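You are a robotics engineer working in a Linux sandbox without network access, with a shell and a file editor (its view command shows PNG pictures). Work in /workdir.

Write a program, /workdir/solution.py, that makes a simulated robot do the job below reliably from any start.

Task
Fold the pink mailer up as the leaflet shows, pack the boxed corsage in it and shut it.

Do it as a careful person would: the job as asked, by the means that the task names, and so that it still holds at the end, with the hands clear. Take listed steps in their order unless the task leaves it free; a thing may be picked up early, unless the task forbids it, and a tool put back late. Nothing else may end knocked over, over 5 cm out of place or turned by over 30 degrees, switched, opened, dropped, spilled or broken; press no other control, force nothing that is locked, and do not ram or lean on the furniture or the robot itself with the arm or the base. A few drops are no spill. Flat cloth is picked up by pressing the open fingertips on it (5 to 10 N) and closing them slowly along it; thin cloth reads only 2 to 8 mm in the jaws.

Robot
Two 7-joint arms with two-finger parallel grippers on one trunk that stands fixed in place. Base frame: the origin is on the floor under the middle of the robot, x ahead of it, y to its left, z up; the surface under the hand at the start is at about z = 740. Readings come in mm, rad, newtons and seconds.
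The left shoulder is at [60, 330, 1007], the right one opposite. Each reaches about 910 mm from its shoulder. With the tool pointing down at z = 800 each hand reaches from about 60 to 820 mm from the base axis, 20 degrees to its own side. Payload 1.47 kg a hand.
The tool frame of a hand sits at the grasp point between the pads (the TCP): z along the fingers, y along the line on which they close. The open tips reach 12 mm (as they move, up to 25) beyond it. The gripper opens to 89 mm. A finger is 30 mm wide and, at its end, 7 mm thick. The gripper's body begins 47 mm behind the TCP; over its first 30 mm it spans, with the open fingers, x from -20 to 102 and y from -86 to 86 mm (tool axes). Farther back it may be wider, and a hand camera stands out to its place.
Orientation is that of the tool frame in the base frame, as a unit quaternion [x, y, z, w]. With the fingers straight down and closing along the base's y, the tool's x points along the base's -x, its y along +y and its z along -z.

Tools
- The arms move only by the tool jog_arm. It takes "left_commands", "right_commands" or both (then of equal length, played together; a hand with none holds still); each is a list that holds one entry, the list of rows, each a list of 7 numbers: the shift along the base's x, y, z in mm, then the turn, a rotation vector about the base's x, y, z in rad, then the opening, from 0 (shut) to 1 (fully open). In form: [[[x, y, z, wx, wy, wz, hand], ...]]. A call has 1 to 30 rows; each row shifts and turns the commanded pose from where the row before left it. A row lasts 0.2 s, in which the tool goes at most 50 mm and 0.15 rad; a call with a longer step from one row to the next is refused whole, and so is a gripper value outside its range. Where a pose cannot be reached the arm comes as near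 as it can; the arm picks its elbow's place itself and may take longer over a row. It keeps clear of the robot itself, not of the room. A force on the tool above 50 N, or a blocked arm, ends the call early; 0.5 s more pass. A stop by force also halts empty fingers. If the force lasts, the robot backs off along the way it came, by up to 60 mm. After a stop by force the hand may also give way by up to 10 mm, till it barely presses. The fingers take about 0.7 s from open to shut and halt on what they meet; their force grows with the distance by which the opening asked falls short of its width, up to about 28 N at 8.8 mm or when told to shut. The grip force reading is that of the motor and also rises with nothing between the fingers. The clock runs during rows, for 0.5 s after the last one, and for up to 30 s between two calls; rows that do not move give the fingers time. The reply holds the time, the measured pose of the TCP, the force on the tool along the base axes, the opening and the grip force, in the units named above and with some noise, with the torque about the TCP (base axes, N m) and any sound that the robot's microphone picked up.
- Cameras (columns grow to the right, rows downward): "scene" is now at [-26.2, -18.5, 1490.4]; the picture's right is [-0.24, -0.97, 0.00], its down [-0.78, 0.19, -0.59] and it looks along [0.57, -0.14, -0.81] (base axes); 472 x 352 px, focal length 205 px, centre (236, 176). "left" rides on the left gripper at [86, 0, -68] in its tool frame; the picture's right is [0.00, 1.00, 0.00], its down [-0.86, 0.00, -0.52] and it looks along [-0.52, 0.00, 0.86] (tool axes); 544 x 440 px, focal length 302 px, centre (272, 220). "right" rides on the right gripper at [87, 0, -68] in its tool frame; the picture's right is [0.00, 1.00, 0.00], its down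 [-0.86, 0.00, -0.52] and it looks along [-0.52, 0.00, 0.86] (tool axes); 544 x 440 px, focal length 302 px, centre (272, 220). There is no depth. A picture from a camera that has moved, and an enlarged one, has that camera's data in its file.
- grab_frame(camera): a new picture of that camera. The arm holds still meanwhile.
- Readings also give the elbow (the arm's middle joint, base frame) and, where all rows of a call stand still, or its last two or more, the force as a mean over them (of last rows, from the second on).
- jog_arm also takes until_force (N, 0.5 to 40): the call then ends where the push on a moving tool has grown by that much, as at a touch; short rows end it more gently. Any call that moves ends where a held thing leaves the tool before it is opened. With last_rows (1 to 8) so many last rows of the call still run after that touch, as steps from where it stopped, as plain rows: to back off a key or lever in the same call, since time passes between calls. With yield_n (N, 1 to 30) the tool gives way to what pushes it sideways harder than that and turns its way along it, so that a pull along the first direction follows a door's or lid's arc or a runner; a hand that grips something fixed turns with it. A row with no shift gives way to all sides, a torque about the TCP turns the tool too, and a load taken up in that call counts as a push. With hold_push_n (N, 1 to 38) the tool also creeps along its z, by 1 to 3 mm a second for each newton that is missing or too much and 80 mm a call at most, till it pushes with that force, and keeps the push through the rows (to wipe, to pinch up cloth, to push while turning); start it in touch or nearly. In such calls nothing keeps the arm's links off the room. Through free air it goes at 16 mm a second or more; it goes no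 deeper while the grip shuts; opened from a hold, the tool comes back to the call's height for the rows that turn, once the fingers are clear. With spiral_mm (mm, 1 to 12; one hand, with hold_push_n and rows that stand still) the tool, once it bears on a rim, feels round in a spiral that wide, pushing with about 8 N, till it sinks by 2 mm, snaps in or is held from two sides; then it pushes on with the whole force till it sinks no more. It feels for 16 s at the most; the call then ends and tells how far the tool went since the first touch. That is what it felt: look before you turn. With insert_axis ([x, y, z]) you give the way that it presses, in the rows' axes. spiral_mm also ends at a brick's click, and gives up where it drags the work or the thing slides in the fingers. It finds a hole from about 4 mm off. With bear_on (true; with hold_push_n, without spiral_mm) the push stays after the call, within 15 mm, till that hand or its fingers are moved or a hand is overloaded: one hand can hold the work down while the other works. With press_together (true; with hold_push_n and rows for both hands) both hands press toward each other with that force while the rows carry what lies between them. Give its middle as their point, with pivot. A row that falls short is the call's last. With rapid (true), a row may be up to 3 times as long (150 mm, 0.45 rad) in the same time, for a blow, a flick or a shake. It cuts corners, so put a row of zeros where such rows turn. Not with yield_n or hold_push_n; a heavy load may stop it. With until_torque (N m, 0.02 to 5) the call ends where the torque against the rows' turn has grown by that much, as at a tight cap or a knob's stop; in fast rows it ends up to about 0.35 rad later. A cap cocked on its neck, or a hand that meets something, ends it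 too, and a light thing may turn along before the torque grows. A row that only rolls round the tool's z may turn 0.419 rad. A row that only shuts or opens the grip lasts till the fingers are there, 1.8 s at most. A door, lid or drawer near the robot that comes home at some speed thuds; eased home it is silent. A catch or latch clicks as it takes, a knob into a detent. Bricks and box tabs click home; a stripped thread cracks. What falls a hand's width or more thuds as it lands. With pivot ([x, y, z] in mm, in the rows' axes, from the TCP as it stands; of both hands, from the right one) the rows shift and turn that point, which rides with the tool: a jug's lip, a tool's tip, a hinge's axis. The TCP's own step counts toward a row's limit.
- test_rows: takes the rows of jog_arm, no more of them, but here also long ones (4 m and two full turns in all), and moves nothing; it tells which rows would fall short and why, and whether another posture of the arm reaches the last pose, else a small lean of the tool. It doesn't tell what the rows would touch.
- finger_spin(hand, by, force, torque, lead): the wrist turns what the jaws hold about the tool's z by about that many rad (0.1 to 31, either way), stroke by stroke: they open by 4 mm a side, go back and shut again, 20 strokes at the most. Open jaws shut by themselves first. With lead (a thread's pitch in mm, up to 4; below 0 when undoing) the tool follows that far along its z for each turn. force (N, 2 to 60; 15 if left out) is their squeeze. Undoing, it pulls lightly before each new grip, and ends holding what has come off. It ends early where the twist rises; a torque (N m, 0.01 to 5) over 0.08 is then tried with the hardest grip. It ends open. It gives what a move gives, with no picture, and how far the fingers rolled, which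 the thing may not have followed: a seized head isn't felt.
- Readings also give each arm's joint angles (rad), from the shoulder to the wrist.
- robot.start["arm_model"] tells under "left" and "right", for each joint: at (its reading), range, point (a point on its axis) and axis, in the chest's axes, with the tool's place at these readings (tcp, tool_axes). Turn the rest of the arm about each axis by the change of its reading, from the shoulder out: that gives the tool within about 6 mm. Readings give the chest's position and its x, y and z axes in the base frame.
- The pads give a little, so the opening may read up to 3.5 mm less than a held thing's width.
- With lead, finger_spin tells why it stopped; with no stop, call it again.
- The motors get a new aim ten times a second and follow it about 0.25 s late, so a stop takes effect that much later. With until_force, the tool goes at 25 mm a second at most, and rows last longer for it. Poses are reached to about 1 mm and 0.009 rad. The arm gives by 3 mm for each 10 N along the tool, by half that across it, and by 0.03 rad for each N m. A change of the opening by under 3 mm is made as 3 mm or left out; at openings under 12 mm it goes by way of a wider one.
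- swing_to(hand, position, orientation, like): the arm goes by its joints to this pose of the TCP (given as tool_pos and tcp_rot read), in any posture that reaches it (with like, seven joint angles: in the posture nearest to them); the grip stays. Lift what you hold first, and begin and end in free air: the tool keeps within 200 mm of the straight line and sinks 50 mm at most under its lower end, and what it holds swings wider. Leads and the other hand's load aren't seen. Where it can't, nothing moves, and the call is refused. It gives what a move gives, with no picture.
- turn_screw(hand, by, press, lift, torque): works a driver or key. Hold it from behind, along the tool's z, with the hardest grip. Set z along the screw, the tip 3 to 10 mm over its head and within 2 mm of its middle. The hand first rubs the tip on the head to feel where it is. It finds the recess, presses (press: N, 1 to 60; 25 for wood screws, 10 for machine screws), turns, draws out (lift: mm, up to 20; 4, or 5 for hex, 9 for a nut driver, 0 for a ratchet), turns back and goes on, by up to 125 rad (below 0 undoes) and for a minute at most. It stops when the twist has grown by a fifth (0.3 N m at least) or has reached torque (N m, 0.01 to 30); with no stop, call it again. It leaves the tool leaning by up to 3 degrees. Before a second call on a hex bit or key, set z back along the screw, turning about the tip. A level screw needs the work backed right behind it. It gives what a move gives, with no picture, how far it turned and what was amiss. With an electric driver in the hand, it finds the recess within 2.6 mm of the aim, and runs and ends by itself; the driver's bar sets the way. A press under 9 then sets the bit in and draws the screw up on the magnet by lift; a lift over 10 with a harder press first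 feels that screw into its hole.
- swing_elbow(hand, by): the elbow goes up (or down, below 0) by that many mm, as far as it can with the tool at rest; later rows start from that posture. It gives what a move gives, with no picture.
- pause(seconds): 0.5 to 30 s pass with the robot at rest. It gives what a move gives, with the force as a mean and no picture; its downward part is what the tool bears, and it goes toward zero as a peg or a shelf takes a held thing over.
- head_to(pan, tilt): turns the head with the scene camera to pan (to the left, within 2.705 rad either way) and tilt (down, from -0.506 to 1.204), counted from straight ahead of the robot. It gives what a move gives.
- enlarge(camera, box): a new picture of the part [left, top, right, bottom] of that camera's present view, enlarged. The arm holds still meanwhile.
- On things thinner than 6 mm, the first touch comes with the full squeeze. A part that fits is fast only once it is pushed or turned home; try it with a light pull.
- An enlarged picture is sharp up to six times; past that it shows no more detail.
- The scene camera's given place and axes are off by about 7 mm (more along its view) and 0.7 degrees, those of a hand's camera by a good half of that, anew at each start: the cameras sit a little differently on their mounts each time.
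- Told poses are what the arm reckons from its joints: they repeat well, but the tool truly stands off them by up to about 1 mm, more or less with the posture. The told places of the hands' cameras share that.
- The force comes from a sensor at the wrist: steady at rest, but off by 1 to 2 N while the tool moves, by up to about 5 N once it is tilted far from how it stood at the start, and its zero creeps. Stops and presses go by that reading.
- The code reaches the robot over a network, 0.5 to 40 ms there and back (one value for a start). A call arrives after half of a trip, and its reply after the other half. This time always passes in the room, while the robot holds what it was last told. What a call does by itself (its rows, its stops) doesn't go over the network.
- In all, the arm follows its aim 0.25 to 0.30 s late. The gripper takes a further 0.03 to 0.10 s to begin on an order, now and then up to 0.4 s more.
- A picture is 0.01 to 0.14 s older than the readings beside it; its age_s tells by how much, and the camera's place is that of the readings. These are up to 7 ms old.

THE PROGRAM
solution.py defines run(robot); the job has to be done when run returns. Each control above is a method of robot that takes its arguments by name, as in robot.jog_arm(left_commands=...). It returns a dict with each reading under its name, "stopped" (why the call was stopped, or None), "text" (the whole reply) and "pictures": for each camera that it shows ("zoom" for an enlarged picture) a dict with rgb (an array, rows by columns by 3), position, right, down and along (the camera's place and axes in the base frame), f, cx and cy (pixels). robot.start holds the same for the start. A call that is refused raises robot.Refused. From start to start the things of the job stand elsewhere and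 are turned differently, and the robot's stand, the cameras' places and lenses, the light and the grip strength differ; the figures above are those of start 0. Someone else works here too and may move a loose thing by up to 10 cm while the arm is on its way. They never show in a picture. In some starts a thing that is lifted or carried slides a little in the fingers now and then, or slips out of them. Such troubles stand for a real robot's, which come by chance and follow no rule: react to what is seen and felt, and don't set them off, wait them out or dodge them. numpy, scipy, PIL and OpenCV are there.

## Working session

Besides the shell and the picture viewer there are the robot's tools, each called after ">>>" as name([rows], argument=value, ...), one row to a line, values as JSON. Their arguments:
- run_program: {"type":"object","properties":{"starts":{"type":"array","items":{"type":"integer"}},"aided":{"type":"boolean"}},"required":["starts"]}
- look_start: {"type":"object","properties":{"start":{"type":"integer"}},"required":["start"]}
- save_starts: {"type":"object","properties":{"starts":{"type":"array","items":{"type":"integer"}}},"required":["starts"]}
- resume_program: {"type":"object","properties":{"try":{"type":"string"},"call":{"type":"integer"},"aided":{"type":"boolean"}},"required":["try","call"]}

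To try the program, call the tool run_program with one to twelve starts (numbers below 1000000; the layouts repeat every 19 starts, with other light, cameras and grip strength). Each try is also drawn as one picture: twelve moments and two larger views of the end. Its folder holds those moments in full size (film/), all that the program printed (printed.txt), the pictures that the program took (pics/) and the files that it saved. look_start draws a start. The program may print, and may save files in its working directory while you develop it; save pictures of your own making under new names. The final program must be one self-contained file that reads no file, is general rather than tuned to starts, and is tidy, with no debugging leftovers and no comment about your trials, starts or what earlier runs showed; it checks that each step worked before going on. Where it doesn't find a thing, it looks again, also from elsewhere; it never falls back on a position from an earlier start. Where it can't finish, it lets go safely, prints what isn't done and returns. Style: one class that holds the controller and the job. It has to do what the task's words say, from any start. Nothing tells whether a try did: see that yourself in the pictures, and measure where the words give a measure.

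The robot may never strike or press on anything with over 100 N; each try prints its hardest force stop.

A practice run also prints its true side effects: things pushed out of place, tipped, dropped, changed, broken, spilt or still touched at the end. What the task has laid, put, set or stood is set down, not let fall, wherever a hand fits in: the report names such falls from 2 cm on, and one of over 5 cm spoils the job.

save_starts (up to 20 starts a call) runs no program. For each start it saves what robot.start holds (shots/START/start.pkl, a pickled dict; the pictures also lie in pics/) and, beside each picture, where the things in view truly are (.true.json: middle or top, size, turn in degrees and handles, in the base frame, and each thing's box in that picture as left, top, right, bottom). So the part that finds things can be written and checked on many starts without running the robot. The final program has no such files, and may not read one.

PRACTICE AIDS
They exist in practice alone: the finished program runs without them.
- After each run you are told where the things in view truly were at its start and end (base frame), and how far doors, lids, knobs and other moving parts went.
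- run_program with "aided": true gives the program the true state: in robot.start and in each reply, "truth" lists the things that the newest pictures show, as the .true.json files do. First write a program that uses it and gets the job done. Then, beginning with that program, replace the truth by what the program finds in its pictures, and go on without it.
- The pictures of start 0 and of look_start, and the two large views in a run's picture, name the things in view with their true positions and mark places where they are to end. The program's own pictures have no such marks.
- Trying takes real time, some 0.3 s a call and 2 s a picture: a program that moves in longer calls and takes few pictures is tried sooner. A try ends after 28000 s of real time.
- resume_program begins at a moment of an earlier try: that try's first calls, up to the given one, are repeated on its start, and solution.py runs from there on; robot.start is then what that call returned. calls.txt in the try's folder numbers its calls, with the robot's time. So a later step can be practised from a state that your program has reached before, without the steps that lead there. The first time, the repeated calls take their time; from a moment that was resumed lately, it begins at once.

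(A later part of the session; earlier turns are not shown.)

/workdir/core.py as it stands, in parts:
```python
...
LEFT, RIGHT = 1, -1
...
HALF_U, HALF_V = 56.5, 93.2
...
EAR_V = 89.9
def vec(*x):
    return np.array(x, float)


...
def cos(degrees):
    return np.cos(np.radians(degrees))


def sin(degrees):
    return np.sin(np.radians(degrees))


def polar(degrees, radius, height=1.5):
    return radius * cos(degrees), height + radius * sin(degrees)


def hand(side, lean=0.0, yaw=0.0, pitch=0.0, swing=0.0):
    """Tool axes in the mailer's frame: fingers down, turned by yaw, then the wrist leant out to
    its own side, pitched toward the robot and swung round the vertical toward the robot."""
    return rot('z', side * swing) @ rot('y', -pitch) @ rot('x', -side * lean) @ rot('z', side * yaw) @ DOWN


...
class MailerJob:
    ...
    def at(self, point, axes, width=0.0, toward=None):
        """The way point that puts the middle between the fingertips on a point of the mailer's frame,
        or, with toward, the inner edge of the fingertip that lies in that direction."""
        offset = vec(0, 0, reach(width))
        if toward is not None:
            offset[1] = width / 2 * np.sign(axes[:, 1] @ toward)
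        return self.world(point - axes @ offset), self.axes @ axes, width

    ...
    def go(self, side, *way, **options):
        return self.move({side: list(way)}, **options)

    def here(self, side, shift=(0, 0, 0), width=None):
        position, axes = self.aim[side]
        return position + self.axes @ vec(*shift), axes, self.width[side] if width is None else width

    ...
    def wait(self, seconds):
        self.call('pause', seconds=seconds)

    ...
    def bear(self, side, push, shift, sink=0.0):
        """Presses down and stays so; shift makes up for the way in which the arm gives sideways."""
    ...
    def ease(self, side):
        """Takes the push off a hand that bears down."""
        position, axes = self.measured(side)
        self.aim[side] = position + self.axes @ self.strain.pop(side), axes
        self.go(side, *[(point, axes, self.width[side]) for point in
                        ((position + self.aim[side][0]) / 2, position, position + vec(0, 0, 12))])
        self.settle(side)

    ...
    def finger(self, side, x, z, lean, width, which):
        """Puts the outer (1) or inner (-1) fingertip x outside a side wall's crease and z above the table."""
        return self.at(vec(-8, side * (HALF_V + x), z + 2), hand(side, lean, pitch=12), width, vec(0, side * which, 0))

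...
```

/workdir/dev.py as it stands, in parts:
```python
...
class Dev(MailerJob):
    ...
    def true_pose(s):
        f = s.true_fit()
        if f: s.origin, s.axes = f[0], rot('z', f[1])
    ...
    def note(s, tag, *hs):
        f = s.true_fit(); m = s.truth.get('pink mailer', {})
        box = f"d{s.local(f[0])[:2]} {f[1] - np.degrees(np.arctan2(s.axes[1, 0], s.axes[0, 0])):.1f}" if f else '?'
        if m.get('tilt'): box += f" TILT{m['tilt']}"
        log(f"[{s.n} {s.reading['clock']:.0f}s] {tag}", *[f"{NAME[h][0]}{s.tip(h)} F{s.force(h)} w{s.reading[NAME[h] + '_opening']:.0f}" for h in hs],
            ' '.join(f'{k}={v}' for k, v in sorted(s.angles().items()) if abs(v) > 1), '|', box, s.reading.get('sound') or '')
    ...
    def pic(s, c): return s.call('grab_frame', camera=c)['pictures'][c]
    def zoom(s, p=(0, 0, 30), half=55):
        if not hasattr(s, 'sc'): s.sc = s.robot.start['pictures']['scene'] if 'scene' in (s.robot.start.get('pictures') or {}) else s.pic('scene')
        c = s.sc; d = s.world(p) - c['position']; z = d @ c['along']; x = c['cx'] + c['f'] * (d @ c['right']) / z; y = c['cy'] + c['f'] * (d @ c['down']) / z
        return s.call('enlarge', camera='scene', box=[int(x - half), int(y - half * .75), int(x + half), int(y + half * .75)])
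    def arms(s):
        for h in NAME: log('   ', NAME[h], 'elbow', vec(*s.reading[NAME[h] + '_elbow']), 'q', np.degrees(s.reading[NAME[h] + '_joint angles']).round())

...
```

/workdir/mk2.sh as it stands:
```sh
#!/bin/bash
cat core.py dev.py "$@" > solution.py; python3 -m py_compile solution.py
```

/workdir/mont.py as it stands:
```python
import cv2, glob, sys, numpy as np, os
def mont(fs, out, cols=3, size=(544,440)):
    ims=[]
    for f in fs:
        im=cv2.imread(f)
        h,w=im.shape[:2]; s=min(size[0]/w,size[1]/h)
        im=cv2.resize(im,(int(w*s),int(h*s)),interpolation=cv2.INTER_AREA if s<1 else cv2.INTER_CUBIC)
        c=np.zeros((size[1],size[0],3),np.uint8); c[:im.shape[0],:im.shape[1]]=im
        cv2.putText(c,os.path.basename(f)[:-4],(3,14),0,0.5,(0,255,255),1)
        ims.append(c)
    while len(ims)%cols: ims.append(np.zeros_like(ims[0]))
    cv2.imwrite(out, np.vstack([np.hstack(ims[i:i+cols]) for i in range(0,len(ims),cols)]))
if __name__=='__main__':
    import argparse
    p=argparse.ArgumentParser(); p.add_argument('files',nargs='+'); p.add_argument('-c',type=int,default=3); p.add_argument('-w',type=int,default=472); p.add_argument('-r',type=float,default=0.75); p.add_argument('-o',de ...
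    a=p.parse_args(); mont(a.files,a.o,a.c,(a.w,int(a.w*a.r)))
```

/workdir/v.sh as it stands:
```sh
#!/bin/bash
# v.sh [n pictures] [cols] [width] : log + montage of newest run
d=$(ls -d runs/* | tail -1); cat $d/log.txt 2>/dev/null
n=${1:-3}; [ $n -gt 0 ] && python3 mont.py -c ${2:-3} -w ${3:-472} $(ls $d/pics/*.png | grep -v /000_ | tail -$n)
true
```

>>> resume_program(try="031_start3", call=84, aided=true)

```text
start 3: the program ran to its end; ended at 189 s after 23 calls; force stops 1, the hardest at 50 N; side effects: mailer is still touched; mailer right front ear is still touched; mailer right back ear is still touched; mailer right side is still touched; mailer left side is still touched; mailer left roll is still touched; picture: runs/036_start3/film.png
truly, at the start (base frame, mm): pink mailer middle [344.0, 89.0, 741.0], turned -97.0 degrees; boxed corsage middle [502.0, -124.0, 757.0], turned 157.0 degrees; pink mailer inside top [348.0, 88.0, 743.0], turned -97.0 degrees; pink mailer right back ear middle [413.0, -36.0, 741.0], turned to 0.0 degrees (shut 90.0, open 0.0); pink mailer right lid wing middle [501.0, -35.0, 741.0], turned to 0.0 degrees (shut 90.0, open 0.0); pink mailer right inner wall middle [320.0, -98.0, 741.0], turned to 0.0 degrees (shut 90.0, open 0.0); pink mailer right wall top middle [324.0, -66.0, 741.0], turned to 0.0 degrees (shut 90.0, open 0.0); pink mailer right outer wall middle [328.0, -33.0, 741.0], turned to -0.0 degrees (shut 90.0, open 0.0); pink mailer left inner wall middle [367.0, 275.0, 741.0], turned to 0.0 degrees (shut 90.0, open 0.0); pink mailer left wall top middle [363.0, 243.0, 741.0], turned to 0.0 degrees (shut 90.0, open 0.0); pink mailer left outer wall middle [359.0, 211.0, 741.0],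 turned to -0.0 degrees (shut 90.0, open 0.0); pink mailer left back ear middle [442.0, 192.0, 741.0], turned to 0.0 degrees (shut 90.0, open 0.0); pink mailer left front ear middle [274.0, 213.0, 741.0], turned to -0.0 degrees (shut 90.0, open 0.0); pink mailer lid middle [513.0, 67.0, 741.0], turned to -0.0 degrees (shut 90.0, open 0.0); pink mailer back wall middle [429.0, 78.0, 741.0], turned to -0.0 degrees (shut 90.0, open 0.0); pink mailer left lid wing middle [527.0, 170.0, 741.0], turned to 0.0 degrees (shut 90.0, open 0.0)
truly, at the end (base frame, mm): pink mailer middle [353.0, 98.0, 742.0], turned -93.0 degrees; boxed corsage middle [502.0, -124.0, 757.0], turned 157.0 degrees; pink mailer inside top [357.0, 97.0, 743.0], turned -93.0 degrees; pink mailer left wall top middle [357.0, 195.0, 804.0], turned to 29.7 degrees (shut 90.0, open 0.0); pink mailer left inner wall middle [356.0, 168.0, 793.0], turned to 94.4 degrees (shut 90.0, open 0.0); pink mailer left outer wall middle [357.0, 194.0, 772.0], turned to 84.3 degrees (shut 90.0, open 0.0); pink mailer right front ear middle [317.0, 9.0, 769.0], turned to 90.4 degrees (shut 90.0, open 0.0); pink mailer left front ear middle [326.0, 189.0, 770.0], turned to 89.3 degrees (shut 90.0, open 0.0); pink mailer right back ear middle [379.0, 6.0, 769.0], turned to 90.4 degrees (shut 90.0, open 0.0); pink mailer right outer wall middle [346.0, -25.0, 742.0], turned to 0.6 degrees (shut 90.0, open 0.0); pink mailer right wall top middle [345.0, -58.0, 742.0], turned to 0.3 degrees (shut 90.0, open 0.0); pink mailer left lid wing middle [408.0, 198.0, 857.0], turned to -1.0 degrees (shut 90.0, open 0.0); pink mailer front wall middle [297.0, 100.0, 771.0], turned to 91.4 degrees (shut 90.0, open 0.0); pink mailer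 right inner wall middle [343.0, -90.0, 742.0], turned to 0.2 degrees (shut 90.0, open 0.0); pink mailer right lid wing middle [397.0, -9.0, 856.0], turned to 1.2 degrees (shut 90.0, open 0.0); pink mailer back wall middle [408.0, 95.0, 771.0], turned to 91.2 degrees (shut 90.0, open 0.0)
truly, parts that move: pink mailer right back ear turns from 90 (shut) to 0 (open) degrees: 0 at the start, 0 to 91.3 on the way, 90.4 at the end; pink mailer right lid wing turns from 90 (shut) to 0 (open) degrees: 0 at the start, 0 to 1.2 on the way, 1.2 at the end; pink mailer right inner wall turns from 90 (shut) to 0 (open) degrees: 0 at the start, 0 to 0.3 on the way, 0.2 at the end; pink mailer right wall top turns from 90 (shut) to 0 (open) degrees: 0 at the start, 0 to 0.3 on the way, 0.3 at the end; pink mailer right outer wall turns from 90 (shut) to 0 (open) degrees: -0 at the start, -0 to 1.8 on the way, 0.6 at the end; pink mailer left inner wall turns from 90 (shut) to 0 (open) degrees: 0 at the start, 0 to 94.4 on the way, 94.4 at the end; pink mailer left wall top turns from 90 (shut) to 0 (open) degrees: 0 at the start, 0 to 48 on the way, 29.7 at the end; pink mailer left outer wall turns from 90 (shut) to 0 (open) degrees: -0 at the start, -0 to 91.1 on the way, 84.3 at the end
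```

```bash
cd /workdir && ./v.sh 6 3 500 | sed 's/ rbe=.. rfe=..//; s/ lbe=.. lfe=..//'
```

```text
[85 164s] start l[-10.7 223.2 123.1] F[ 0.1 -0.3  0.2] w34 r[ -0.2 -91.3  22.2] F[0.7 0.5 1.8] w3 bw=74 fw=75 lfe=79 lid=7 liw=35 low=32 lwt=2 | d[0. 0.] 0.0 
[86 167s] upright l[ -8.  101.2  60.8] F[0.3 1.  0.2] w0 bw=74 fw=75 liw=35 low=85 lwt=3 | d[-0.2 -3. ] 0.2 
[88 170s] pressed r[  1.  -91.3   5.1] F[-0.2 -0.4 27.1] w3 fw=92 liw=35 llw=-2 low=86 lwt=3 | d[ 0.1 -1.3] 0.6 
[89 171s] over l[-8.2 96.9 71.5] F[-1.9  5.4 -1.2] w0 fw=92 liw=32 llw=-3 low=88 lwt=3 row=2 | d[ 0.1 -1.6] 0.6 TILT1 
OFF 91 left [1.7 4.6 1.2] 0.007 [-2.2 10.9  3.5] 
[91 172s] press -4 65 l[-6.3 93.9 68.1] F[-2.2 10.9  3.5] w0 fw=92 liw=26 llw=-4 low=90 lwt=6 | d[ 0.9 -1.9] 0.3 
OFF 92 left [2.9 7.2 3.6] 0.009 [-0.9 17.2  7.8] 
[92 172s] press -10 62 l[-5.  90.6 67.6] F[-0.9 17.2  7.8] w0 fw=92 liw=23 llw=-3 low=91 lwt=14 | d[ 1.8 -4. ] -0.3 
OFF 94 left [3.1 7.1 7.4] 0.013 [-2.2 21.9 18.2] 
[94 174s] press -12 58 l[-4.9 88.6 67.3] F[-2.2 21.9 18.2] w0 fw=92 lbe=110 lfe=109 liw=24 llw=-3 low=91 lwt=27 | d[ 1.8 -4. ] -0.3 
OFF 95 left [ 3.4  3.3 11.3] 0.008 [-2.8 17.3 29.1] 
[95 174s] press -8 53 l[-4.6 88.7 66.3] F[-2.8 17.3 29.1] w0 fw=92 lbe=110 lfe=109 liw=23 llw=-3 low=91 lwt=39 | d[ 1.8 -4. ] -0.3 
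[97 180s] held l[-4.5 88.4 66. ] F[-2.1 16.3 28. ] w0 bw=91 fw=92 lbe=110 lfe=109 liw=23 llw=-3 low=91 lwt=41 | d[ 1.9 -4.7] -0.4 
[98 181s] open l[-7.7 99.4 71.3] F[ 0.   0.  -0.1] w34 bw=92 fw=92 liw=36 llw=-3 low=90 lwt=31 | d[ 1.6 -4.5] -0.1 
[100 182s] wipe -27 68 l[-6.6 83.3 67.8] F[0.5 0.9 2.5] w35 fw=92 liw=45 llw=-3 low=90 lwt=30 | d[ 1.5 -4.4] -0.1 
OFF 101 left [ 1.2 -1.9  4.6] 0.008 [ 1.1 -4.5 10. ] 
[101 183s] wipe -29 55 l[-6.1 79.  59. ] F[ 1.1 -4.5 10. ] w37 fw=92 liw=63 llw=-4 low=89 lwt=42 | d[ 1.5 -4.4] -0.1 
OFF 102 left [ 2.8 -2.4  5.6] 0.007 [ 1.8 -4.2 12.7] 
[102 184s] wipe -30 42 l[-4.8 77.7 48.3] F[ 1.8 -4.2 12.7] w40 fw=92 liw=82 llw=-2 low=86 lwt=48 | d[ 1.5 -4.4] -0.1 
STOP 103 stopped in row 1 (left hand): the held thing left the tool; the commanded pose is now the measured one
OFF 103 left [ 4.4 -1.4  7.3] 0.008 [0.6 0.2 1.1] 
[103 185s] wipe -31 30 l[-3.6 77.8 40.1] F[0.6 0.2 1.1] w42 fw=92 liw=93 llw=-2 low=86 lwt=48 | d[ 1.5 -4.2] -0.0 
OFF 104 left [ 4.5 -3.9  8.7] 0.011 [ 3.1 -5.9 19. ] 
[104 186s] closing l[-3.6 77.8 39.9] F[ 3.1 -5.9 19. ] w42 fw=92 liw=94 llw=-2 low=86 lwt=48 | d[ 1.5 -4.2] -0.0 
OFF 105 left [ 4.6 -7.4  9.4] 0.014 [  4.9 -14.1  18.1] 
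[105 187s] closing l[-3.4 77.6 38.8] F[  4.9 -14.1  18.1] w43 fw=92 liw=94 llw=-2 low=86 lwt=47 | d[ 1.5 -3.9] -0.0 
OFF 106 left [ 4.3 -8.7  8.7] 0.014 [  5.  -17.4  15.7] 
[106 188s] closing l[-3.7 79.4 36.3] F[  5.  -17.4  15.7] w44 fw=92 liw=93 llw=-2 low=86 lwt=47 | d[ 0.9 -1.9] 0.3 
STOP 107 stopped in row 3 (right hand): the force on the tool passed its limit at 50 N (the readings are from after the stop); th
    left elbow [ 139.9  514.1 1227.2] q [ 99. -43. -80. 161. -78.  46. -98.]
    right elbow [  54.9 -174.8 1261.1] q [ -73.  -24.  128.  138.   28.   26. -144.]
TROUBLE stop
[107 189s] end l[-2.9 83.9 29.9] F[0.8 6.2 0.8] w42 r[  1.6 -92.3   4.7] F[ 0.4 -3.8  3.8] w3 fw=91 liw=94 low=84 lwt=30 | d[ 0.9 -2.4] 0.4 
```

View /workdir/pics/z.png

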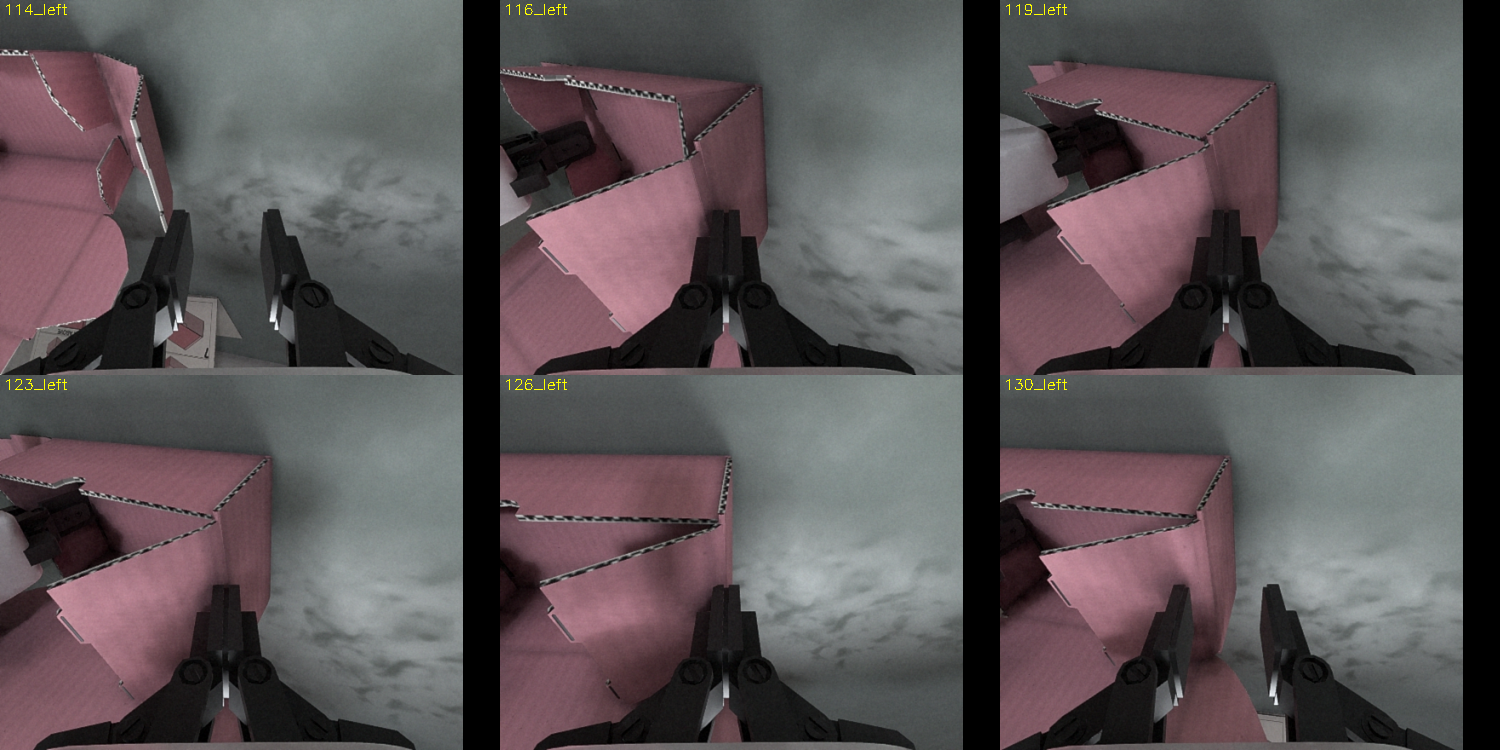

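```bash
cd /workdir
cat > t3.py <<'E'
START=89
def main(j):
    j.strain[RIGHT]=vec(-2,-6,-10.6); j.width[RIGHT]=0; j.width[LEFT]=34
    j.pic('left'); j.true_pose(); j.note('start',LEFT,RIGHT)
    s=LEFT
    def P(u,x,z,pitch,w,lean=0): return j.at(vec(u,s*(HALF_V+x),z+15*sin(pitch)),hand(s,lean,pitch=pitch),w,vec(0,s,0))
    j.go(s,P(4,2,26,20,34),P(12,2,22,30,34)); j.note('pitched',s); j.arms()
    j.go(s,*[P(14,2,z,38,w) for z,w in ((20,27),(20,27),(18,20),(18,20),(16,14),(16,14))]); j.note('closing',s); j.arms()
    for z in (13,10,7,4,1):
        j.go(s,*[P(14,2,z,38,13)]*2); j.note(f'z {z}',s)
    j.pic('left'); j.zoom((0,80,30),40)
    j.go(s,*[P(14,2,1,38,9)]*3); j.note('pinch',s)
    j.go(s,*[P(14,2,-2,38,13)]*3); j.note('loose',s)
    j.pic('left')
    j.go(s,P(14,2,8,38,13),P(14,6,20,38,30),P(14,6,20,38,30)); j.note('opened',LEFT); j.pic('left')
E
./mk2.sh t3.py
```

```text
(no output)
```

>>> resume_program(try="031_start3", call=89, aided=true)

```text
start 3: the program ran to its end; ended at 178 s after 6 calls; force stops 1, the hardest at 51 N; side effects: mailer is still touched; mailer right front ear is still touched; mailer right back ear is still touched; mailer right side is still touched; mailer left side is still touched; mailer left roll is still touched; picture: runs/037_start3/film.png
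truly, at the start (base frame, mm): pink mailer middle [344.0, 89.0, 741.0], turned -97.0 degrees; boxed corsage middle [502.0, -124.0, 757.0], turned 157.0 degrees; pink mailer inside top [348.0, 88.0, 743.0], turned -97.0 degrees; pink mailer right back ear middle [413.0, -36.0, 741.0], turned to 0.0 degrees (shut 90.0, open 0.0); pink mailer right lid wing middle [501.0, -35.0, 741.0], turned to 0.0 degrees (shut 90.0, open 0.0); pink mailer right inner wall middle [320.0, -98.0, 741.0], turned to 0.0 degrees (shut 90.0, open 0.0); pink mailer right wall top middle [324.0, -66.0, 741.0], turned to 0.0 degrees (shut 90.0, open 0.0); pink mailer right outer wall middle [328.0, -33.0, 741.0], turned to -0.0 degrees (shut 90.0, open 0.0); pink mailer left inner wall middle [367.0, 275.0, 741.0], turned to 0.0 degrees (shut 90.0, open 0.0); pink mailer left wall top middle [363.0, 243.0, 741.0], turned to 0.0 degrees (shut 90.0, open 0.0); pink mailer left outer wall middle [359.0, 211.0, 741.0], turned to -0.0 degrees (shut 90.0, open 0.0); pink mailer left back ear middle [442.0, 192.0, 741.0], turned to 0.0 degrees (shut 90.0, open 0.0); pink mailer left front ear middle [274.0, 213.0, 741.0], turned to -0.0 degrees (shut 90.0, open 0.0); pink mailer lid middle [513.0, 67.0, 741.0], turned to -0.0 degrees (shut 90.0, open 0.0); pink mailer back wall middle [429.0, 78.0, 741.0], turned to -0.0 degrees (shut 90.0, open 0.0); pink mailer left lid wing middle [527.0, 170.0, 741.0], turned to 0.0 degrees (shut 90.0, open 0.0)
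truly, at the end (base frame, mm): pink mailer middle [353.0, 101.0, 742.0], turned -93.0 degrees; boxed corsage middle [502.0, -124.0, 757.0], turned 157.0 degrees; pink mailer inside top [357.0, 100.0, 743.0], turned -93.0 degrees; pink mailer left inner wall middle [358.0, 183.0, 777.0], turned to 128.8 degrees (shut 90.0, open 0.0); pink mailer left outer wall middle [358.0, 193.0, 771.0], turned to 90.5 degrees (shut 90.0, open 0.0); pink mailer left wall top middle [358.0, 191.0, 803.0], turned to 39.5 degrees (shut 90.0, open 0.0); pink mailer right front ear middle [318.0, 12.0, 769.0], turned to 89.7 degrees (shut 90.0, open 0.0); pink mailer left front ear middle [327.0, 192.0, 769.0], turned to 90.2 degrees (shut 90.0, open 0.0); pink mailer right back ear middle [380.0, 9.0, 769.0], turned to 89.8 degrees (shut 90.0, open 0.0); pink mailer right outer wall middle [347.0, -22.0, 742.0], turned to 0.0 degrees (shut 90.0, open 0.0); pink mailer right wall top middle [345.0, -55.0, 742.0], turned to 0.3 degrees (shut 90.0, open 0.0); pink mailer left lid wing middle [411.0, 201.0, 856.0], turned to -4.7 degrees (shut 90.0, open 0.0); pink mailer right inner wall middle [344.0, -87.0, 742.0], turned to 0.2 degrees (shut 90.0, open 0.0); pink mailer front wall middle [298.0, 103.0, 771.0], turned to 91.6 degrees (shut 90.0, open 0.0); pink mailer back wall middle [409.0, 98.0, 771.0], turned to 91.3 degrees (shut 90.0, open 0.0); pink mailer lid middle [404.0, 98.0, 855.0], turned to 3.7 degrees (shut 90.0, open 0.0)
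truly, parts that move: pink mailer right back ear turns from 90 (shut) to 0 (open) degrees: 0 at the start, 0 to 89.8 on the way, 89.8 at the end; pink mailer right lid wing turns from 90 (shut) to 0 (open) degrees: 0 at the start, 0 to 1.2 on the way, 1.2 at the end; pink mailer right inner wall turns from 90 (shut) to 0 (open) degrees: 0 at the start, 0 to 0.2 on the way, 0.2 at the end; pink mailer right wall top turns from 90 (shut) to 0 (open) degrees: 0 at the start, 0 to 0.3 on the way, 0.3 at the end; pink mailer right outer wall turns from 90 (shut) to 0 (open) degrees: -0 at the start, -0 to -0 on the way, 0 at the end; pink mailer left inner wall turns from 90 (shut) to 0 (open) degrees: 0 at the start, 0 to 137.5 on the way, 128.8 at the end; pink mailer left wall top turns from 90 (shut) to 0 (open) degrees: 0 at the start, 0 to 39.5 on the way, 39.5 at the end; pink mailer left outer wall turns from 90 (shut) to 0 (open) degrees: -0 at the start, -0 to 90.6 on the way, 90.5 at the end
```

```bash
cd /workdir && ./v.sh 5 3 500 | sed 's/ rbe=.. rfe=..//'
```

```text
[90 172s] start l[-7.7 77.7 30.5] F[ 0.1 -0.8  1.7] w34 r[ -0.  -90.3   5. ] F[-0.9  3.1 27.2] w3 bw=91 fw=92 lfe=90 lid=4 liw=132 llw=-5 low=90 lwt=11 | d[0. 0.] 0.0 
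[91 173s] pitched l[12.6 78.  29.2] F[-0.8 -1.   2.1] w34 bw=91 fw=92 lfe=90 lid=4 liw=138 llw=-5 low=90 lwt=10 | d[0. 0.] 0.0 
    left elbow [  90.9  371.  1299.9] q [  73.  -12.  -52.  164. -108.   19.  -59.]
    right elbow [  53.9 -174.  1261.1] q [ -72.  -24.  128.  138.   28.   25. -144.]
OFF 92 left [-0.  -5.1  2.9] 0.007 [-5.9 -9.3 14.2] 
[92 175s] closing l[14.  83.3 28.2] F[-5.9 -9.3 14.2] w21 bw=91 fw=92 lfe=90 lid=4 liw=135 llw=-5 low=91 lwt=27 | d[0.6 0. ] -0.2 
    left elbow [  91.2  372.9 1300.2] q [  76.  -13.  -50.  166. -122.   27.  -42.]
    right elbow [  54.  -174.1 1259.9] q [ -73.  -24.  128.  138.   28.   25. -144.]
OFF 93 left [ 0.4 -4.3  4.5] 0.015 [-7.2 -6.6 23.4] 
[93 176s] z 13 l[14.2 84.7 26.6] F[-7.2 -6.6 23.4] w19 bw=91 fw=92 lfe=90 lid=4 liw=131 llw=-5 low=90 lwt=35 | d[0.6 0. ] -0.2 
OFF 94 left [ 0.6 -4.1  7.1] 0.018 [-11.6  -3.5  38.1] 
[94 177s] z 10 l[14.4 85.  26.2] F[-11.6  -3.5  38.1] w18 bw=91 fw=92 lfe=90 lid=4 liw=130 llw=-5 low=90 lwt=37 | d[0.6 0.2] -0.4 
STOP 95 stopped in row 2 (left hand): the force on the tool passed its limit at 51 N (the readings are from after the stop); the
    left elbow [  91.9  367.9 1301.1] q [  75.  -12.  -50.  165. -120.   26.  -43.]
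    right elbow [  54.  -174.1 1259.9] q [ -72.  -24.  128.  138.   28.   25. -144.]
TROUBLE stop
[95 178s] end l[15.4 85.1 25.8] F[ 0.2 -2.1  1.6] w18 r[  1.  -90.8   5. ] F[-0.3  0.6  0.7] w3 bw=91 fw=92 lfe=90 lid=4 liw=129 llw=-5 low=90 lwt=39 | d[ 1.6 -0.1] -0.2 
```

View /workdir/pics/z.png

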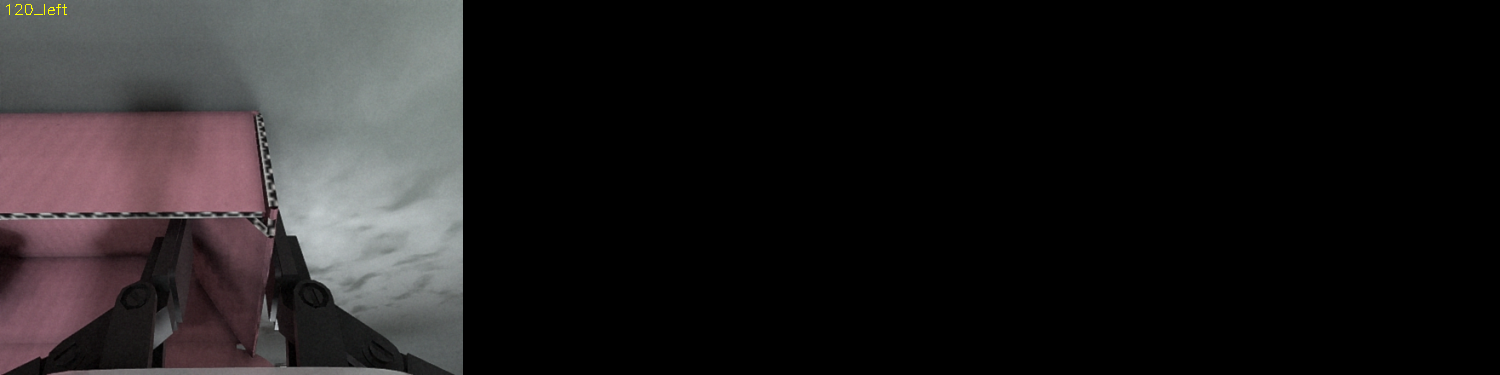

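```bash
cd /workdir && grep -o "^\[[0-9]* [0-9]*s\] [a-z]*\|lbe=[0-9]* lfe=[0-9]*" runs/036_start3/log.txt | paste - - | tr '\n' ';' ; cat > t3.py <<'E'
START=84
def main(j):
    j.width[RIGHT]=0; j.width[LEFT]=34
    j.pic('left'); j.true_pose(); j.note('start',LEFT,RIGHT)
    s=LEFT
    def Q(x,z,lean=30,w=30): return j.finger(s,x,z,lean,w,-1)
    def L(x,z): return Q(x+6,z-3.5)
    j.go(s,Q(120,95),L(*polar(24,84)),*[L(*polar(a,r)) for a,r in ((27,64),(40,63),(55,63),(70,63),(80,63),(89,63))]); j.note('upright',s); j.pic('left')
    j.bear(-s,28,vec(-2,-s*6,0),14); j.pic('left'); j.true_pose()
    j.go(s,Q(6,66),Q(0,70)); j.note('over',s)
    for a,r,lean in ((120,13,30),(140,17,30),(160,20,27),(180,23,22),(200,25,16),(220,27,10),(235,30,4),(243,36,0)):
        j.go(s,Q(*polar(a,r,60.7),lean,26)); j.note(f'spiral {a}',s)
        if a in (160,220): j.pic('left')
    j.pic('left')
    for z,w in ((26,18),(24,14)):
        j.go(s,*[j.finger(s,2,z,0,w,1)]*2); j.note('closing',s)
    j.go(s,*[j.at(vec(-8,s*EAR_V,22),hand(s,pitch=12),0)]*4); j.note('pinched',s)
    P=dict(insert_axis=[0,0,-1],bear_on=True)
    j.go(s,*[j.here(s,(-3,3,0))]*5,hold_push_n=25,**P); j.note('push 25',s)
    j.pic('left')
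    j.strain[s]=vec(-3,3,-9.5); j.ease(s); j.go(s,j.here(s,width=30),j.here(s,width=30)); j.note('opened',LEFT); j.pic('left')
E
./mk2.sh t3.py
```

```text
[85 164s] start	[86 167s] upright;lbe=88 lfe=88	[88 170s] pressed;lbe=89 lfe=89	[89 171s] over;lbe=89 lfe=90	[91 172s] press;lbe=91 lfe=90	[92 172s] press;lbe=97 lfe=96	[94 174s] press;lbe=110 lfe=109	[95 174s] press;lbe=110 lfe=109	[97 180s] held;lbe=110 lfe=109	[98 181s] open;lbe=90 lfe=90	[100 182s] wipe;lbe=90 lfe=90	[101 183s] wipe;lbe=90 lfe=90	[102 184s] wipe;lbe=89 lfe=89	[103 185s] wipe;lbe=89 lfe=89	[104 186s] closing;lbe=89 lfe=89	[105 187s] closing;lbe=89 lfe=89	[106 188s] closing;lbe=89 lfe=89	[107 189s] end;lbe=89 lfe=89	;
```

>>> resume_program(try="031_start3", call=84, aided=true)

```text
start 3: the program ran to its end; ended at 188 s after 25 calls; force stops 0; side effects: mailer is still touched; mailer right front ear is still touched; mailer right back ear is still touched; mailer right side is still touched; mailer left inner is still touched; picture: runs/038_start3/film.png
truly, at the start (base frame, mm): pink mailer middle [344.0, 89.0, 741.0], turned -97.0 degrees; boxed corsage middle [502.0, -124.0, 757.0], turned 157.0 degrees; pink mailer inside top [348.0, 88.0, 743.0], turned -97.0 degrees; pink mailer right back ear middle [413.0, -36.0, 741.0], turned to 0.0 degrees (shut 90.0, open 0.0); pink mailer right lid wing middle [501.0, -35.0, 741.0], turned to 0.0 degrees (shut 90.0, open 0.0); pink mailer right inner wall middle [320.0, -98.0, 741.0], turned to 0.0 degrees (shut 90.0, open 0.0); pink mailer right wall top middle [324.0, -66.0, 741.0], turned to 0.0 degrees (shut 90.0, open 0.0); pink mailer right outer wall middle [328.0, -33.0, 741.0], turned to -0.0 degrees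 (shut 90.0, open 0.0); pink mailer left inner wall middle [367.0, 275.0, 741.0], turned to 0.0 degrees (shut 90.0, open 0.0); pink mailer left wall top middle [363.0, 243.0, 741.0], turned to 0.0 degrees (shut 90.0, open 0.0); pink mailer left outer wall middle [359.0, 211.0, 741.0], turned to -0.0 degrees (shut 90.0, open 0.0); pink mailer left back ear middle [442.0, 192.0, 741.0], turned to 0.0 degrees (shut 90.0, open 0.0); pink mailer left front ear middle [274.0, 213.0, 741.0], turned to -0.0 degrees (shut 90.0, open 0.0); pink mailer lid middle [513.0, 67.0, 741.0], turned to -0.0 degrees (shut 90.0, open 0.0); pink mailer back wall middle [429.0, 78.0, 741.0], turned to -0.0 degrees (shut 90.0, open 0.0); pink mailer left lid wing middle [527.0, 170.0, 741.0], turned to 0.0 degrees (shut 90.0, open 0.0)
truly, at the end (base frame, mm): pink mailer middle [351.0, 97.0, 741.0], turned -92.0 degrees; boxed corsage middle [502.0, -124.0, 757.0], turned 157.0 degrees; pink mailer inside top [355.0, 97.0, 743.0], turned -92.0 degrees; pink mailer left wall top middle [355.0, 195.0, 804.0], turned to 7.8 degrees (shut 90.0, open 0.0); pink mailer left inner wall middle [354.0, 166.0, 804.0], turned to 92.0 degrees (shut 90.0, open 0.0); pink mailer right front ear middle [317.0, 9.0, 769.0], turned to 90.6 degrees (shut 90.0, open 0.0); pink mailer right back ear middle [378.0, 6.0, 769.0], turned to 90.5 degrees (shut 90.0, open 0.0); pink mailer left outer wall middle [355.0, 193.0, 771.0], turned to 85.7 degrees (shut 90.0, open 0.0); pink mailer left front ear middle [324.0, 189.0, 769.0], turned to 89.5 degrees (shut 90.0, open 0.0); pink mailer right outer wall middle [346.0, -26.0, 742.0], turned to 0.5 degrees (shut 90.0, open 0.0); pink mailer right wall top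 middle [345.0, -58.0, 742.0], turned to 0.3 degrees (shut 90.0, open 0.0); pink mailer left lid wing middle [406.0, 199.0, 856.0], turned to -3.3 degrees (shut 90.0, open 0.0); pink mailer right inner wall middle [343.0, -91.0, 743.0], turned to 0.2 degrees (shut 90.0, open 0.0); pink mailer front wall middle [296.0, 100.0, 771.0], turned to 92.4 degrees (shut 90.0, open 0.0); pink mailer back wall middle [407.0, 95.0, 771.0], turned to 91.4 degrees (shut 90.0, open 0.0); pink mailer lid middle [401.0, 95.0, 855.0], turned to 3.9 degrees (shut 90.0, open 0.0)
truly, parts that move: pink mailer right back ear turns from 90 (shut) to 0 (open) degrees: 0 at the start, 0 to 90.8 on the way, 90.5 at the end; pink mailer right lid wing turns from 90 (shut) to 0 (open) degrees: 0 at the start, 0 to 1.2 on the way, 1.2 at the end; pink mailer right inner wall turns from 90 (shut) to 0 (open) degrees: 0 at the start, 0 to 0.3 on the way, 0.2 at the end; pink mailer right wall top turns from 90 (shut) to 0 (open) degrees: 0 at the start, 0 to 0.3 on the way, 0.3 at the end; pink mailer right outer wall turns from 90 (shut) to 0 (open) degrees: -0 at the start, -0 to 1.2 on the way, 0.5 at the end; pink mailer left inner wall turns from 90 (shut) to 0 (open) degrees: 0 at the start, 0 to 100.3 on the way, 92 at the end; pink mailer left wall top turns from 90 (shut) to 0 (open) degrees: 0 at the start, 0 to 13.2 on the way, 7.8 at the end; pink mailer left outer wall turns from 90 (shut) to 0 (open) degrees: -0 at the start, -0 to 90.4 on the way, 85.7 at the end
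```

```bash
cd /workdir && ./v.sh 6 3 500 | sed 's/ rbe=.. rfe=..//'
```

```text
[85 164s] start l[-10.7 223.2 123.1] F[ 0.1 -0.3  0.2] w34 r[ -0.2 -91.3  22.2] F[0.7 0.5 1.8] w3 bw=74 fw=75 lfe=79 lid=7 liw=35 low=32 lwt=2 | d[0. 0.] 0.0 
[86 167s] upright l[ -7.  113.   55.9] F[0.4 0.8 0.3] w30 bw=74 fw=75 lbe=89 lfe=89 liw=35 low=88 lwt=3 | d[-0.9 -2.5] 0.6 
[88 170s] pressed r[  0.9 -92.6   5. ] F[-2.2 -2.9 29.3] w3 fw=92 lbe=89 lfe=89 liw=35 llw=-2 low=87 lwt=3 | d[-0.5 -2.9] 0.5 
[90 171s] over l[ -6.3 107.2  64.6] F[ 0.1  1.6 -0.7] w30 bw=92 fw=92 lbe=89 lfe=89 liw=33 llw=-2 low=87 lwt=3 | d[0. 0.] 0.0 
[91 172s] spiral 120 l[-6.6 98.2 68.1] F[0.8 2.1 0.2] w27 bw=92 fw=92 lbe=89 lfe=89 liw=33 llw=-2 low=87 lwt=3 | d[0. 0.] 0.0 
[92 173s] spiral 140 l[-6.6 91.9 67.7] F[0.6 3.3 1.5] w28 bw=92 fw=92 lbe=89 lfe=89 liw=34 llw=-2 low=88 lwt=3 | d[0. 0.] 0.0 
[93 174s] spiral 160 l[-6.5 86.5 65.5] F[0.3 2.3 3.9] w29 bw=92 fw=92 lbe=89 lfe=90 liw=42 llw=-2 low=88 lwt=4 | d[0. 0.] 0.0 
[95 175s] spiral 180 l[-5.7 83.5 62. ] F[-0.8  6.9  9.7] w29 fw=92 lbe=90 lfe=90 liw=46 llw=-3 low=90 lwt=5 | d[-0.1 -0.1] -0.1 
[96 176s] spiral 200 l[-5.3 83.8 54.5] F[ 0.7  6.1 10.7] w30 fw=92 lbe=90 lfe=90 liw=54 llw=-3 low=90 lwt=6 | d[-0.1 -0.1] -0.1 
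STOP 97 stopped in row 1 (left hand): the held thing left the tool; the commanded pose is now the measured one
OFF 97 left [ 1.4 -0.7  5.3] 0.007 [-0.6  1.8  3.6] 
[97 177s] spiral 220 l[-6.1 84.5 48.7] F[-0.6  1.8  3.6] w31 fw=92 lbe=90 lfe=90 liw=58 llw=-3 low=90 lwt=9 | d[-0.1 -0.1] -0.1 
STOP 99 stopped in row 1 (left hand): the held thing left the tool; the commanded pose is now the measured one
OFF 99 left [ 1.9 -2.7  5.2] 0.008 [-0.8  0.9  4.6] 
[99 179s] spiral 235 l[-5.8 86.2 42.9] F[-0.8  0.9  4.6] w33 bw=91 fw=92 lbe=90 lfe=90 liw=70 llw=-3 low=89 lwt=12 | d[0. 0.] 0.0 
[100 180s] spiral 243 l[-4.7 90.2 34.7] F[ 2.4  1.2 11.4] w34 bw=91 fw=92 lbe=89 lfe=90 liw=86 llw=-3 low=86 lwt=13 | d[0. 0.] 0.0 
OFF 102 left [3.7 1.4 3.6] 0.006 [ 2.9  4.8 12.3] 
[102 181s] closing l[-4.3 87.5 32.2] F[ 2.9  4.8 12.3] w33 bw=91 fw=92 lbe=89 lfe=90 liw=92 llw=-4 low=88 lwt=9 | d[0. 0.] 0.0 
[103 182s] closing l[-4.8 88.9 29.4] F[ 2.1  0.7 11.3] w30 bw=91 fw=92 lbe=90 lfe=90 liw=99 llw=-4 low=89 lwt=7 | d[0. 0.] 0.0 
OFF 104 left [ 3.1 -1.1  6.5] 0.002 [-0.5  1.  20.3] 
[104 184s] pinched l[-4.8 88.8 28.1] F[-0.5  1.  20.3] w30 bw=91 fw=92 lbe=90 lfe=90 liw=100 llw=-4 low=89 lwt=7 | d[0. 0.] 0.0 
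[105 185s] push 25 l[-4.8 89.1 28.1] F[ 2.5 -3.1 25.6] w30 bw=91 fw=92 lbe=90 lfe=90 liw=100 llw=-4 low=88 lwt=7 | d[0. 0.] 0.0 
STOP 107 stopped in row 3 (left hand): the held thing left the tool; the commanded pose is now the measured one
[108 188s] opened l[-8.  90.1 41.6] F[-0.9 -0.2  5.1] w33 bw=91 fw=92 lbe=89 lfe=90 liw=92 llw=-3 low=86 lwt=8 | d[0. 0.] 0.0 
```

View /workdir/pics/z.png

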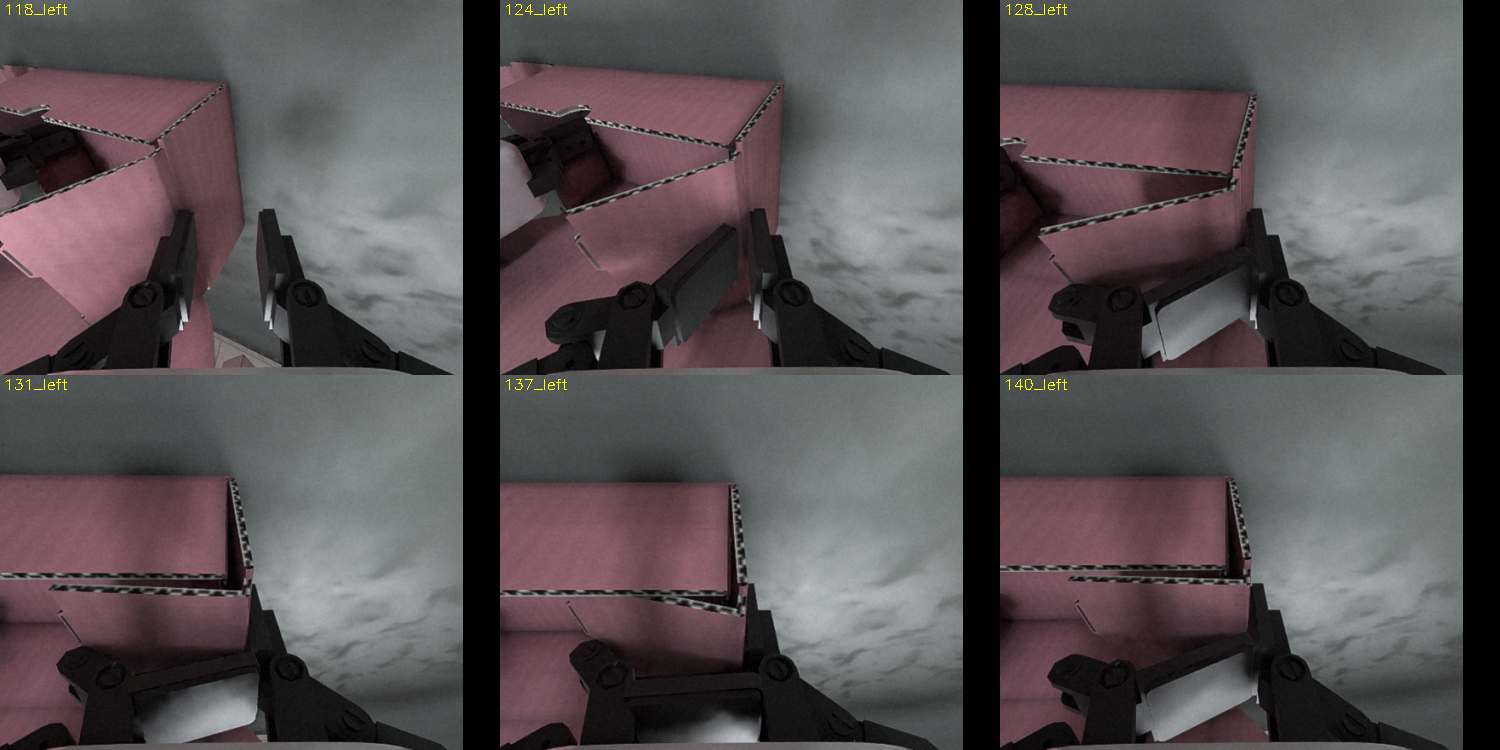

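```bash
cd /workdir
cat > t3.py <<'E'
START=84
def main(j):
    j.width[RIGHT]=0; j.width[LEFT]=34
    j.pic('left'); j.true_pose(); j.note('start',LEFT,RIGHT)
    s=LEFT
    def F(x,z,lean=35): return j.finger(s,x,z,lean,0,1)
    def L(x,z): return F(x+7*cos(35),z-7*sin(35))
    def T(x,z,lean): return F(x-7*cos(lean),z+7*sin(lean),lean)
    j.go(s,F(120,90),L(*polar(22,80)),*[L(*polar(a,r)) for a,r in ((25,62),(40,61),(55,61),(70,62),(80,63),(88,64))]); j.note('upright',s)
    j.bear(-s,28,vec(-2,-s*6,0),14); j.pic('left'); j.true_pose()
    j.go(s,L(3,72),T(5,70,35)); j.note('over',s); j.pic('left')
    for a,r,lean in ((100,10,35),(120,12,30),(140,16,25),(160,20,20),(180,23,15),(200,25,10),(220,27,5),(235,30,3)):
        j.go(s,T(*polar(a,r,60.7),lean)); j.note(f'spiral {a}',s)
        if a in (140,180,235): j.pic('left')
    j.wait(4)
    j.go(s,*[T(*polar(a,r,60.7),lean) for a,r,lean in ((220,27,5),(200,25,10),(180,24,15),(160,25,20))]); j.note('back',s)
    def Q(x,z,lean,w): return j.finger(s,x,z,lean,w,-1)
    j.go(s,Q(-30,71,20,20),Q(-30,71,20,38),Q(-30,71,20,38)); j.note('open',s); j.pic('left')
    for x,z,lean,w in ((-31,58,18,36),(-29,45,12,32),(-24,34,5,26)):
        j.go(s,Q(x,z,lean,w)); j.note('down',s)
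    j.pic('left')
    for z,w in ((28,18),(25,14)):
        j.go(s,*[j.finger(s,2,z,0,w,1)]*2); j.note('closing',s)
    j.go(s,*[j.at(vec(-8,s*EAR_V,24),hand(s,pitch=12),0)]*4); j.note('pinched',s)
    P=dict(insert_axis=[0,0,-1],bear_on=True)
    j.go(s,*[j.here(s,(-3,3,0))]*5,hold_push_n=25,**P); j.note('push 25',s)
    j.pic('left')
    j.strain[s]=vec(-3,3,-9.5); j.ease(s); j.go(s,j.here(s,width=30),j.here(s,width=30)); j.note('opened',LEFT); j.pic('left')
E
./mk2.sh t3.py
```

```text
(no output)
```

>>> resume_program(try="031_start3", call=84, aided=true)

```text
start 3: the program ran to its end; ended at 195 s after 33 calls; force stops 0; side effects: mailer is still touched; mailer right front ear is still touched; mailer left front ear is still touched; mailer right back ear is still touched; mailer right side is still touched; mailer left inner is still touched; picture: runs/039_start3/film.png
truly, at the start (base frame, mm): pink mailer middle [344.0, 89.0, 741.0], turned -97.0 degrees; boxed corsage middle [502.0, -124.0, 757.0], turned 157.0 degrees; pink mailer inside top [348.0, 88.0, 743.0], turned -97.0 degrees; pink mailer right back ear middle [413.0, -36.0, 741.0], turned to 0.0 degrees (shut 90.0, open 0.0); pink mailer right lid wing middle [501.0, -35.0, 741.0], turned to 0.0 degrees (shut 90.0, open 0.0); pink mailer right inner wall middle [320.0, -98.0, 741.0], turned to 0.0 degrees (shut 90.0, open 0.0); pink mailer right wall top middle [324.0, -66.0, 741.0], turned to 0.0 degrees (shut 90.0, open 0.0); pink mailer right outer wall middle [328.0, -33.0, 741.0], turned to -0.0 degrees (shut 90.0, open 0.0); pink mailer left inner wall middle [367.0, 275.0, 741.0], turned to 0.0 degrees (shut 90.0, open 0.0); pink mailer left wall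 top middle [363.0, 243.0, 741.0], turned to 0.0 degrees (shut 90.0, open 0.0); pink mailer left outer wall middle [359.0, 211.0, 741.0], turned to -0.0 degrees (shut 90.0, open 0.0); pink mailer left back ear middle [442.0, 192.0, 741.0], turned to 0.0 degrees (shut 90.0, open 0.0); pink mailer left front ear middle [274.0, 213.0, 741.0], turned to -0.0 degrees (shut 90.0, open 0.0); pink mailer lid middle [513.0, 67.0, 741.0], turned to -0.0 degrees (shut 90.0, open 0.0); pink mailer back wall middle [429.0, 78.0, 741.0], turned to -0.0 degrees (shut 90.0, open 0.0); pink mailer left lid wing middle [527.0, 170.0, 741.0], turned to 0.0 degrees (shut 90.0, open 0.0)
truly, at the end (base frame, mm): pink mailer middle [352.0, 99.0, 741.0], turned -93.0 degrees; boxed corsage middle [502.0, -124.0, 757.0], turned 157.0 degrees; pink mailer inside top [356.0, 98.0, 743.0], turned -93.0 degrees; pink mailer right front ear middle [317.0, 10.0, 769.0], turned to 90.2 degrees (shut 90.0, open 0.0); pink mailer right back ear middle [378.0, 7.0, 769.0], turned to 90.2 degrees (shut 90.0, open 0.0); pink mailer left inner wall middle [358.0, 222.0, 785.0], turned to 120.7 degrees (shut 90.0, open 0.0); pink mailer right outer wall middle [346.0, -24.0, 742.0], turned to 0.2 degrees (shut 90.0, open 0.0); pink mailer left front ear middle [326.0, 191.0, 769.0], turned to 87.3 degrees (shut 90.0, open 0.0); pink mailer left back ear middle [387.0, 188.0, 769.0], turned to 87.2 degrees (shut 90.0, open 0.0); pink mailer left outer wall middle [358.0, 218.0, 756.0], turned to 29.4 degrees (shut 90.0, open 0.0); pink mailer left wall top middle [359.0, 246.0, 773.0], turned to 8.0 degrees (shut 90.0, open 0.0); pink mailer right wall top middle [344.0, -57.0, 742.0], turned to 0.3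 degrees (shut 90.0, open 0.0); pink mailer left lid wing middle [407.0, 200.0, 856.0], turned to -1.1 degrees (shut 90.0, open 0.0); pink mailer right inner wall middle [343.0, -89.0, 742.0], turned to 0.2 degrees (shut 90.0, open 0.0); pink mailer front wall middle [297.0, 101.0, 771.0], turned to 92.1 degrees (shut 90.0, open 0.0); pink mailer back wall middle [407.0, 96.0, 771.0], turned to 91.9 degrees (shut 90.0, open 0.0)
truly, parts that move: pink mailer right back ear turns from 90 (shut) to 0 (open) degrees: 0 at the start, 0 to 90.9 on the way, 90.2 at the end; pink mailer right lid wing turns from 90 (shut) to 0 (open) degrees: 0 at the start, 0 to 1.2 on the way, 1.2 at the end; pink mailer right inner wall turns from 90 (shut) to 0 (open) degrees: 0 at the start, 0 to 0.3 on the way, 0.2 at the end; pink mailer right wall top turns from 90 (shut) to 0 (open) degrees: 0 at the start, 0 to 0.3 on the way, 0.3 at the end; pink mailer right outer wall turns from 90 (shut) to 0 (open) degrees: -0 at the start, -0 to 0.8 on the way, 0.2 at the end; pink mailer left inner wall turns from 90 (shut) to 0 (open) degrees: 0 at the start, 0 to 138.2 on the way, 120.7 at the end; pink mailer left wall top turns from 90 (shut) to 0 (open) degrees: 0 at the start, 0 to 15.8 on the way, 8 at the end; pink mailer left outer wall turns from 90 (shut) to 0 (open) degrees: -0 at the start, -0 to 90.4 on the way, 29.4 at the end
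```

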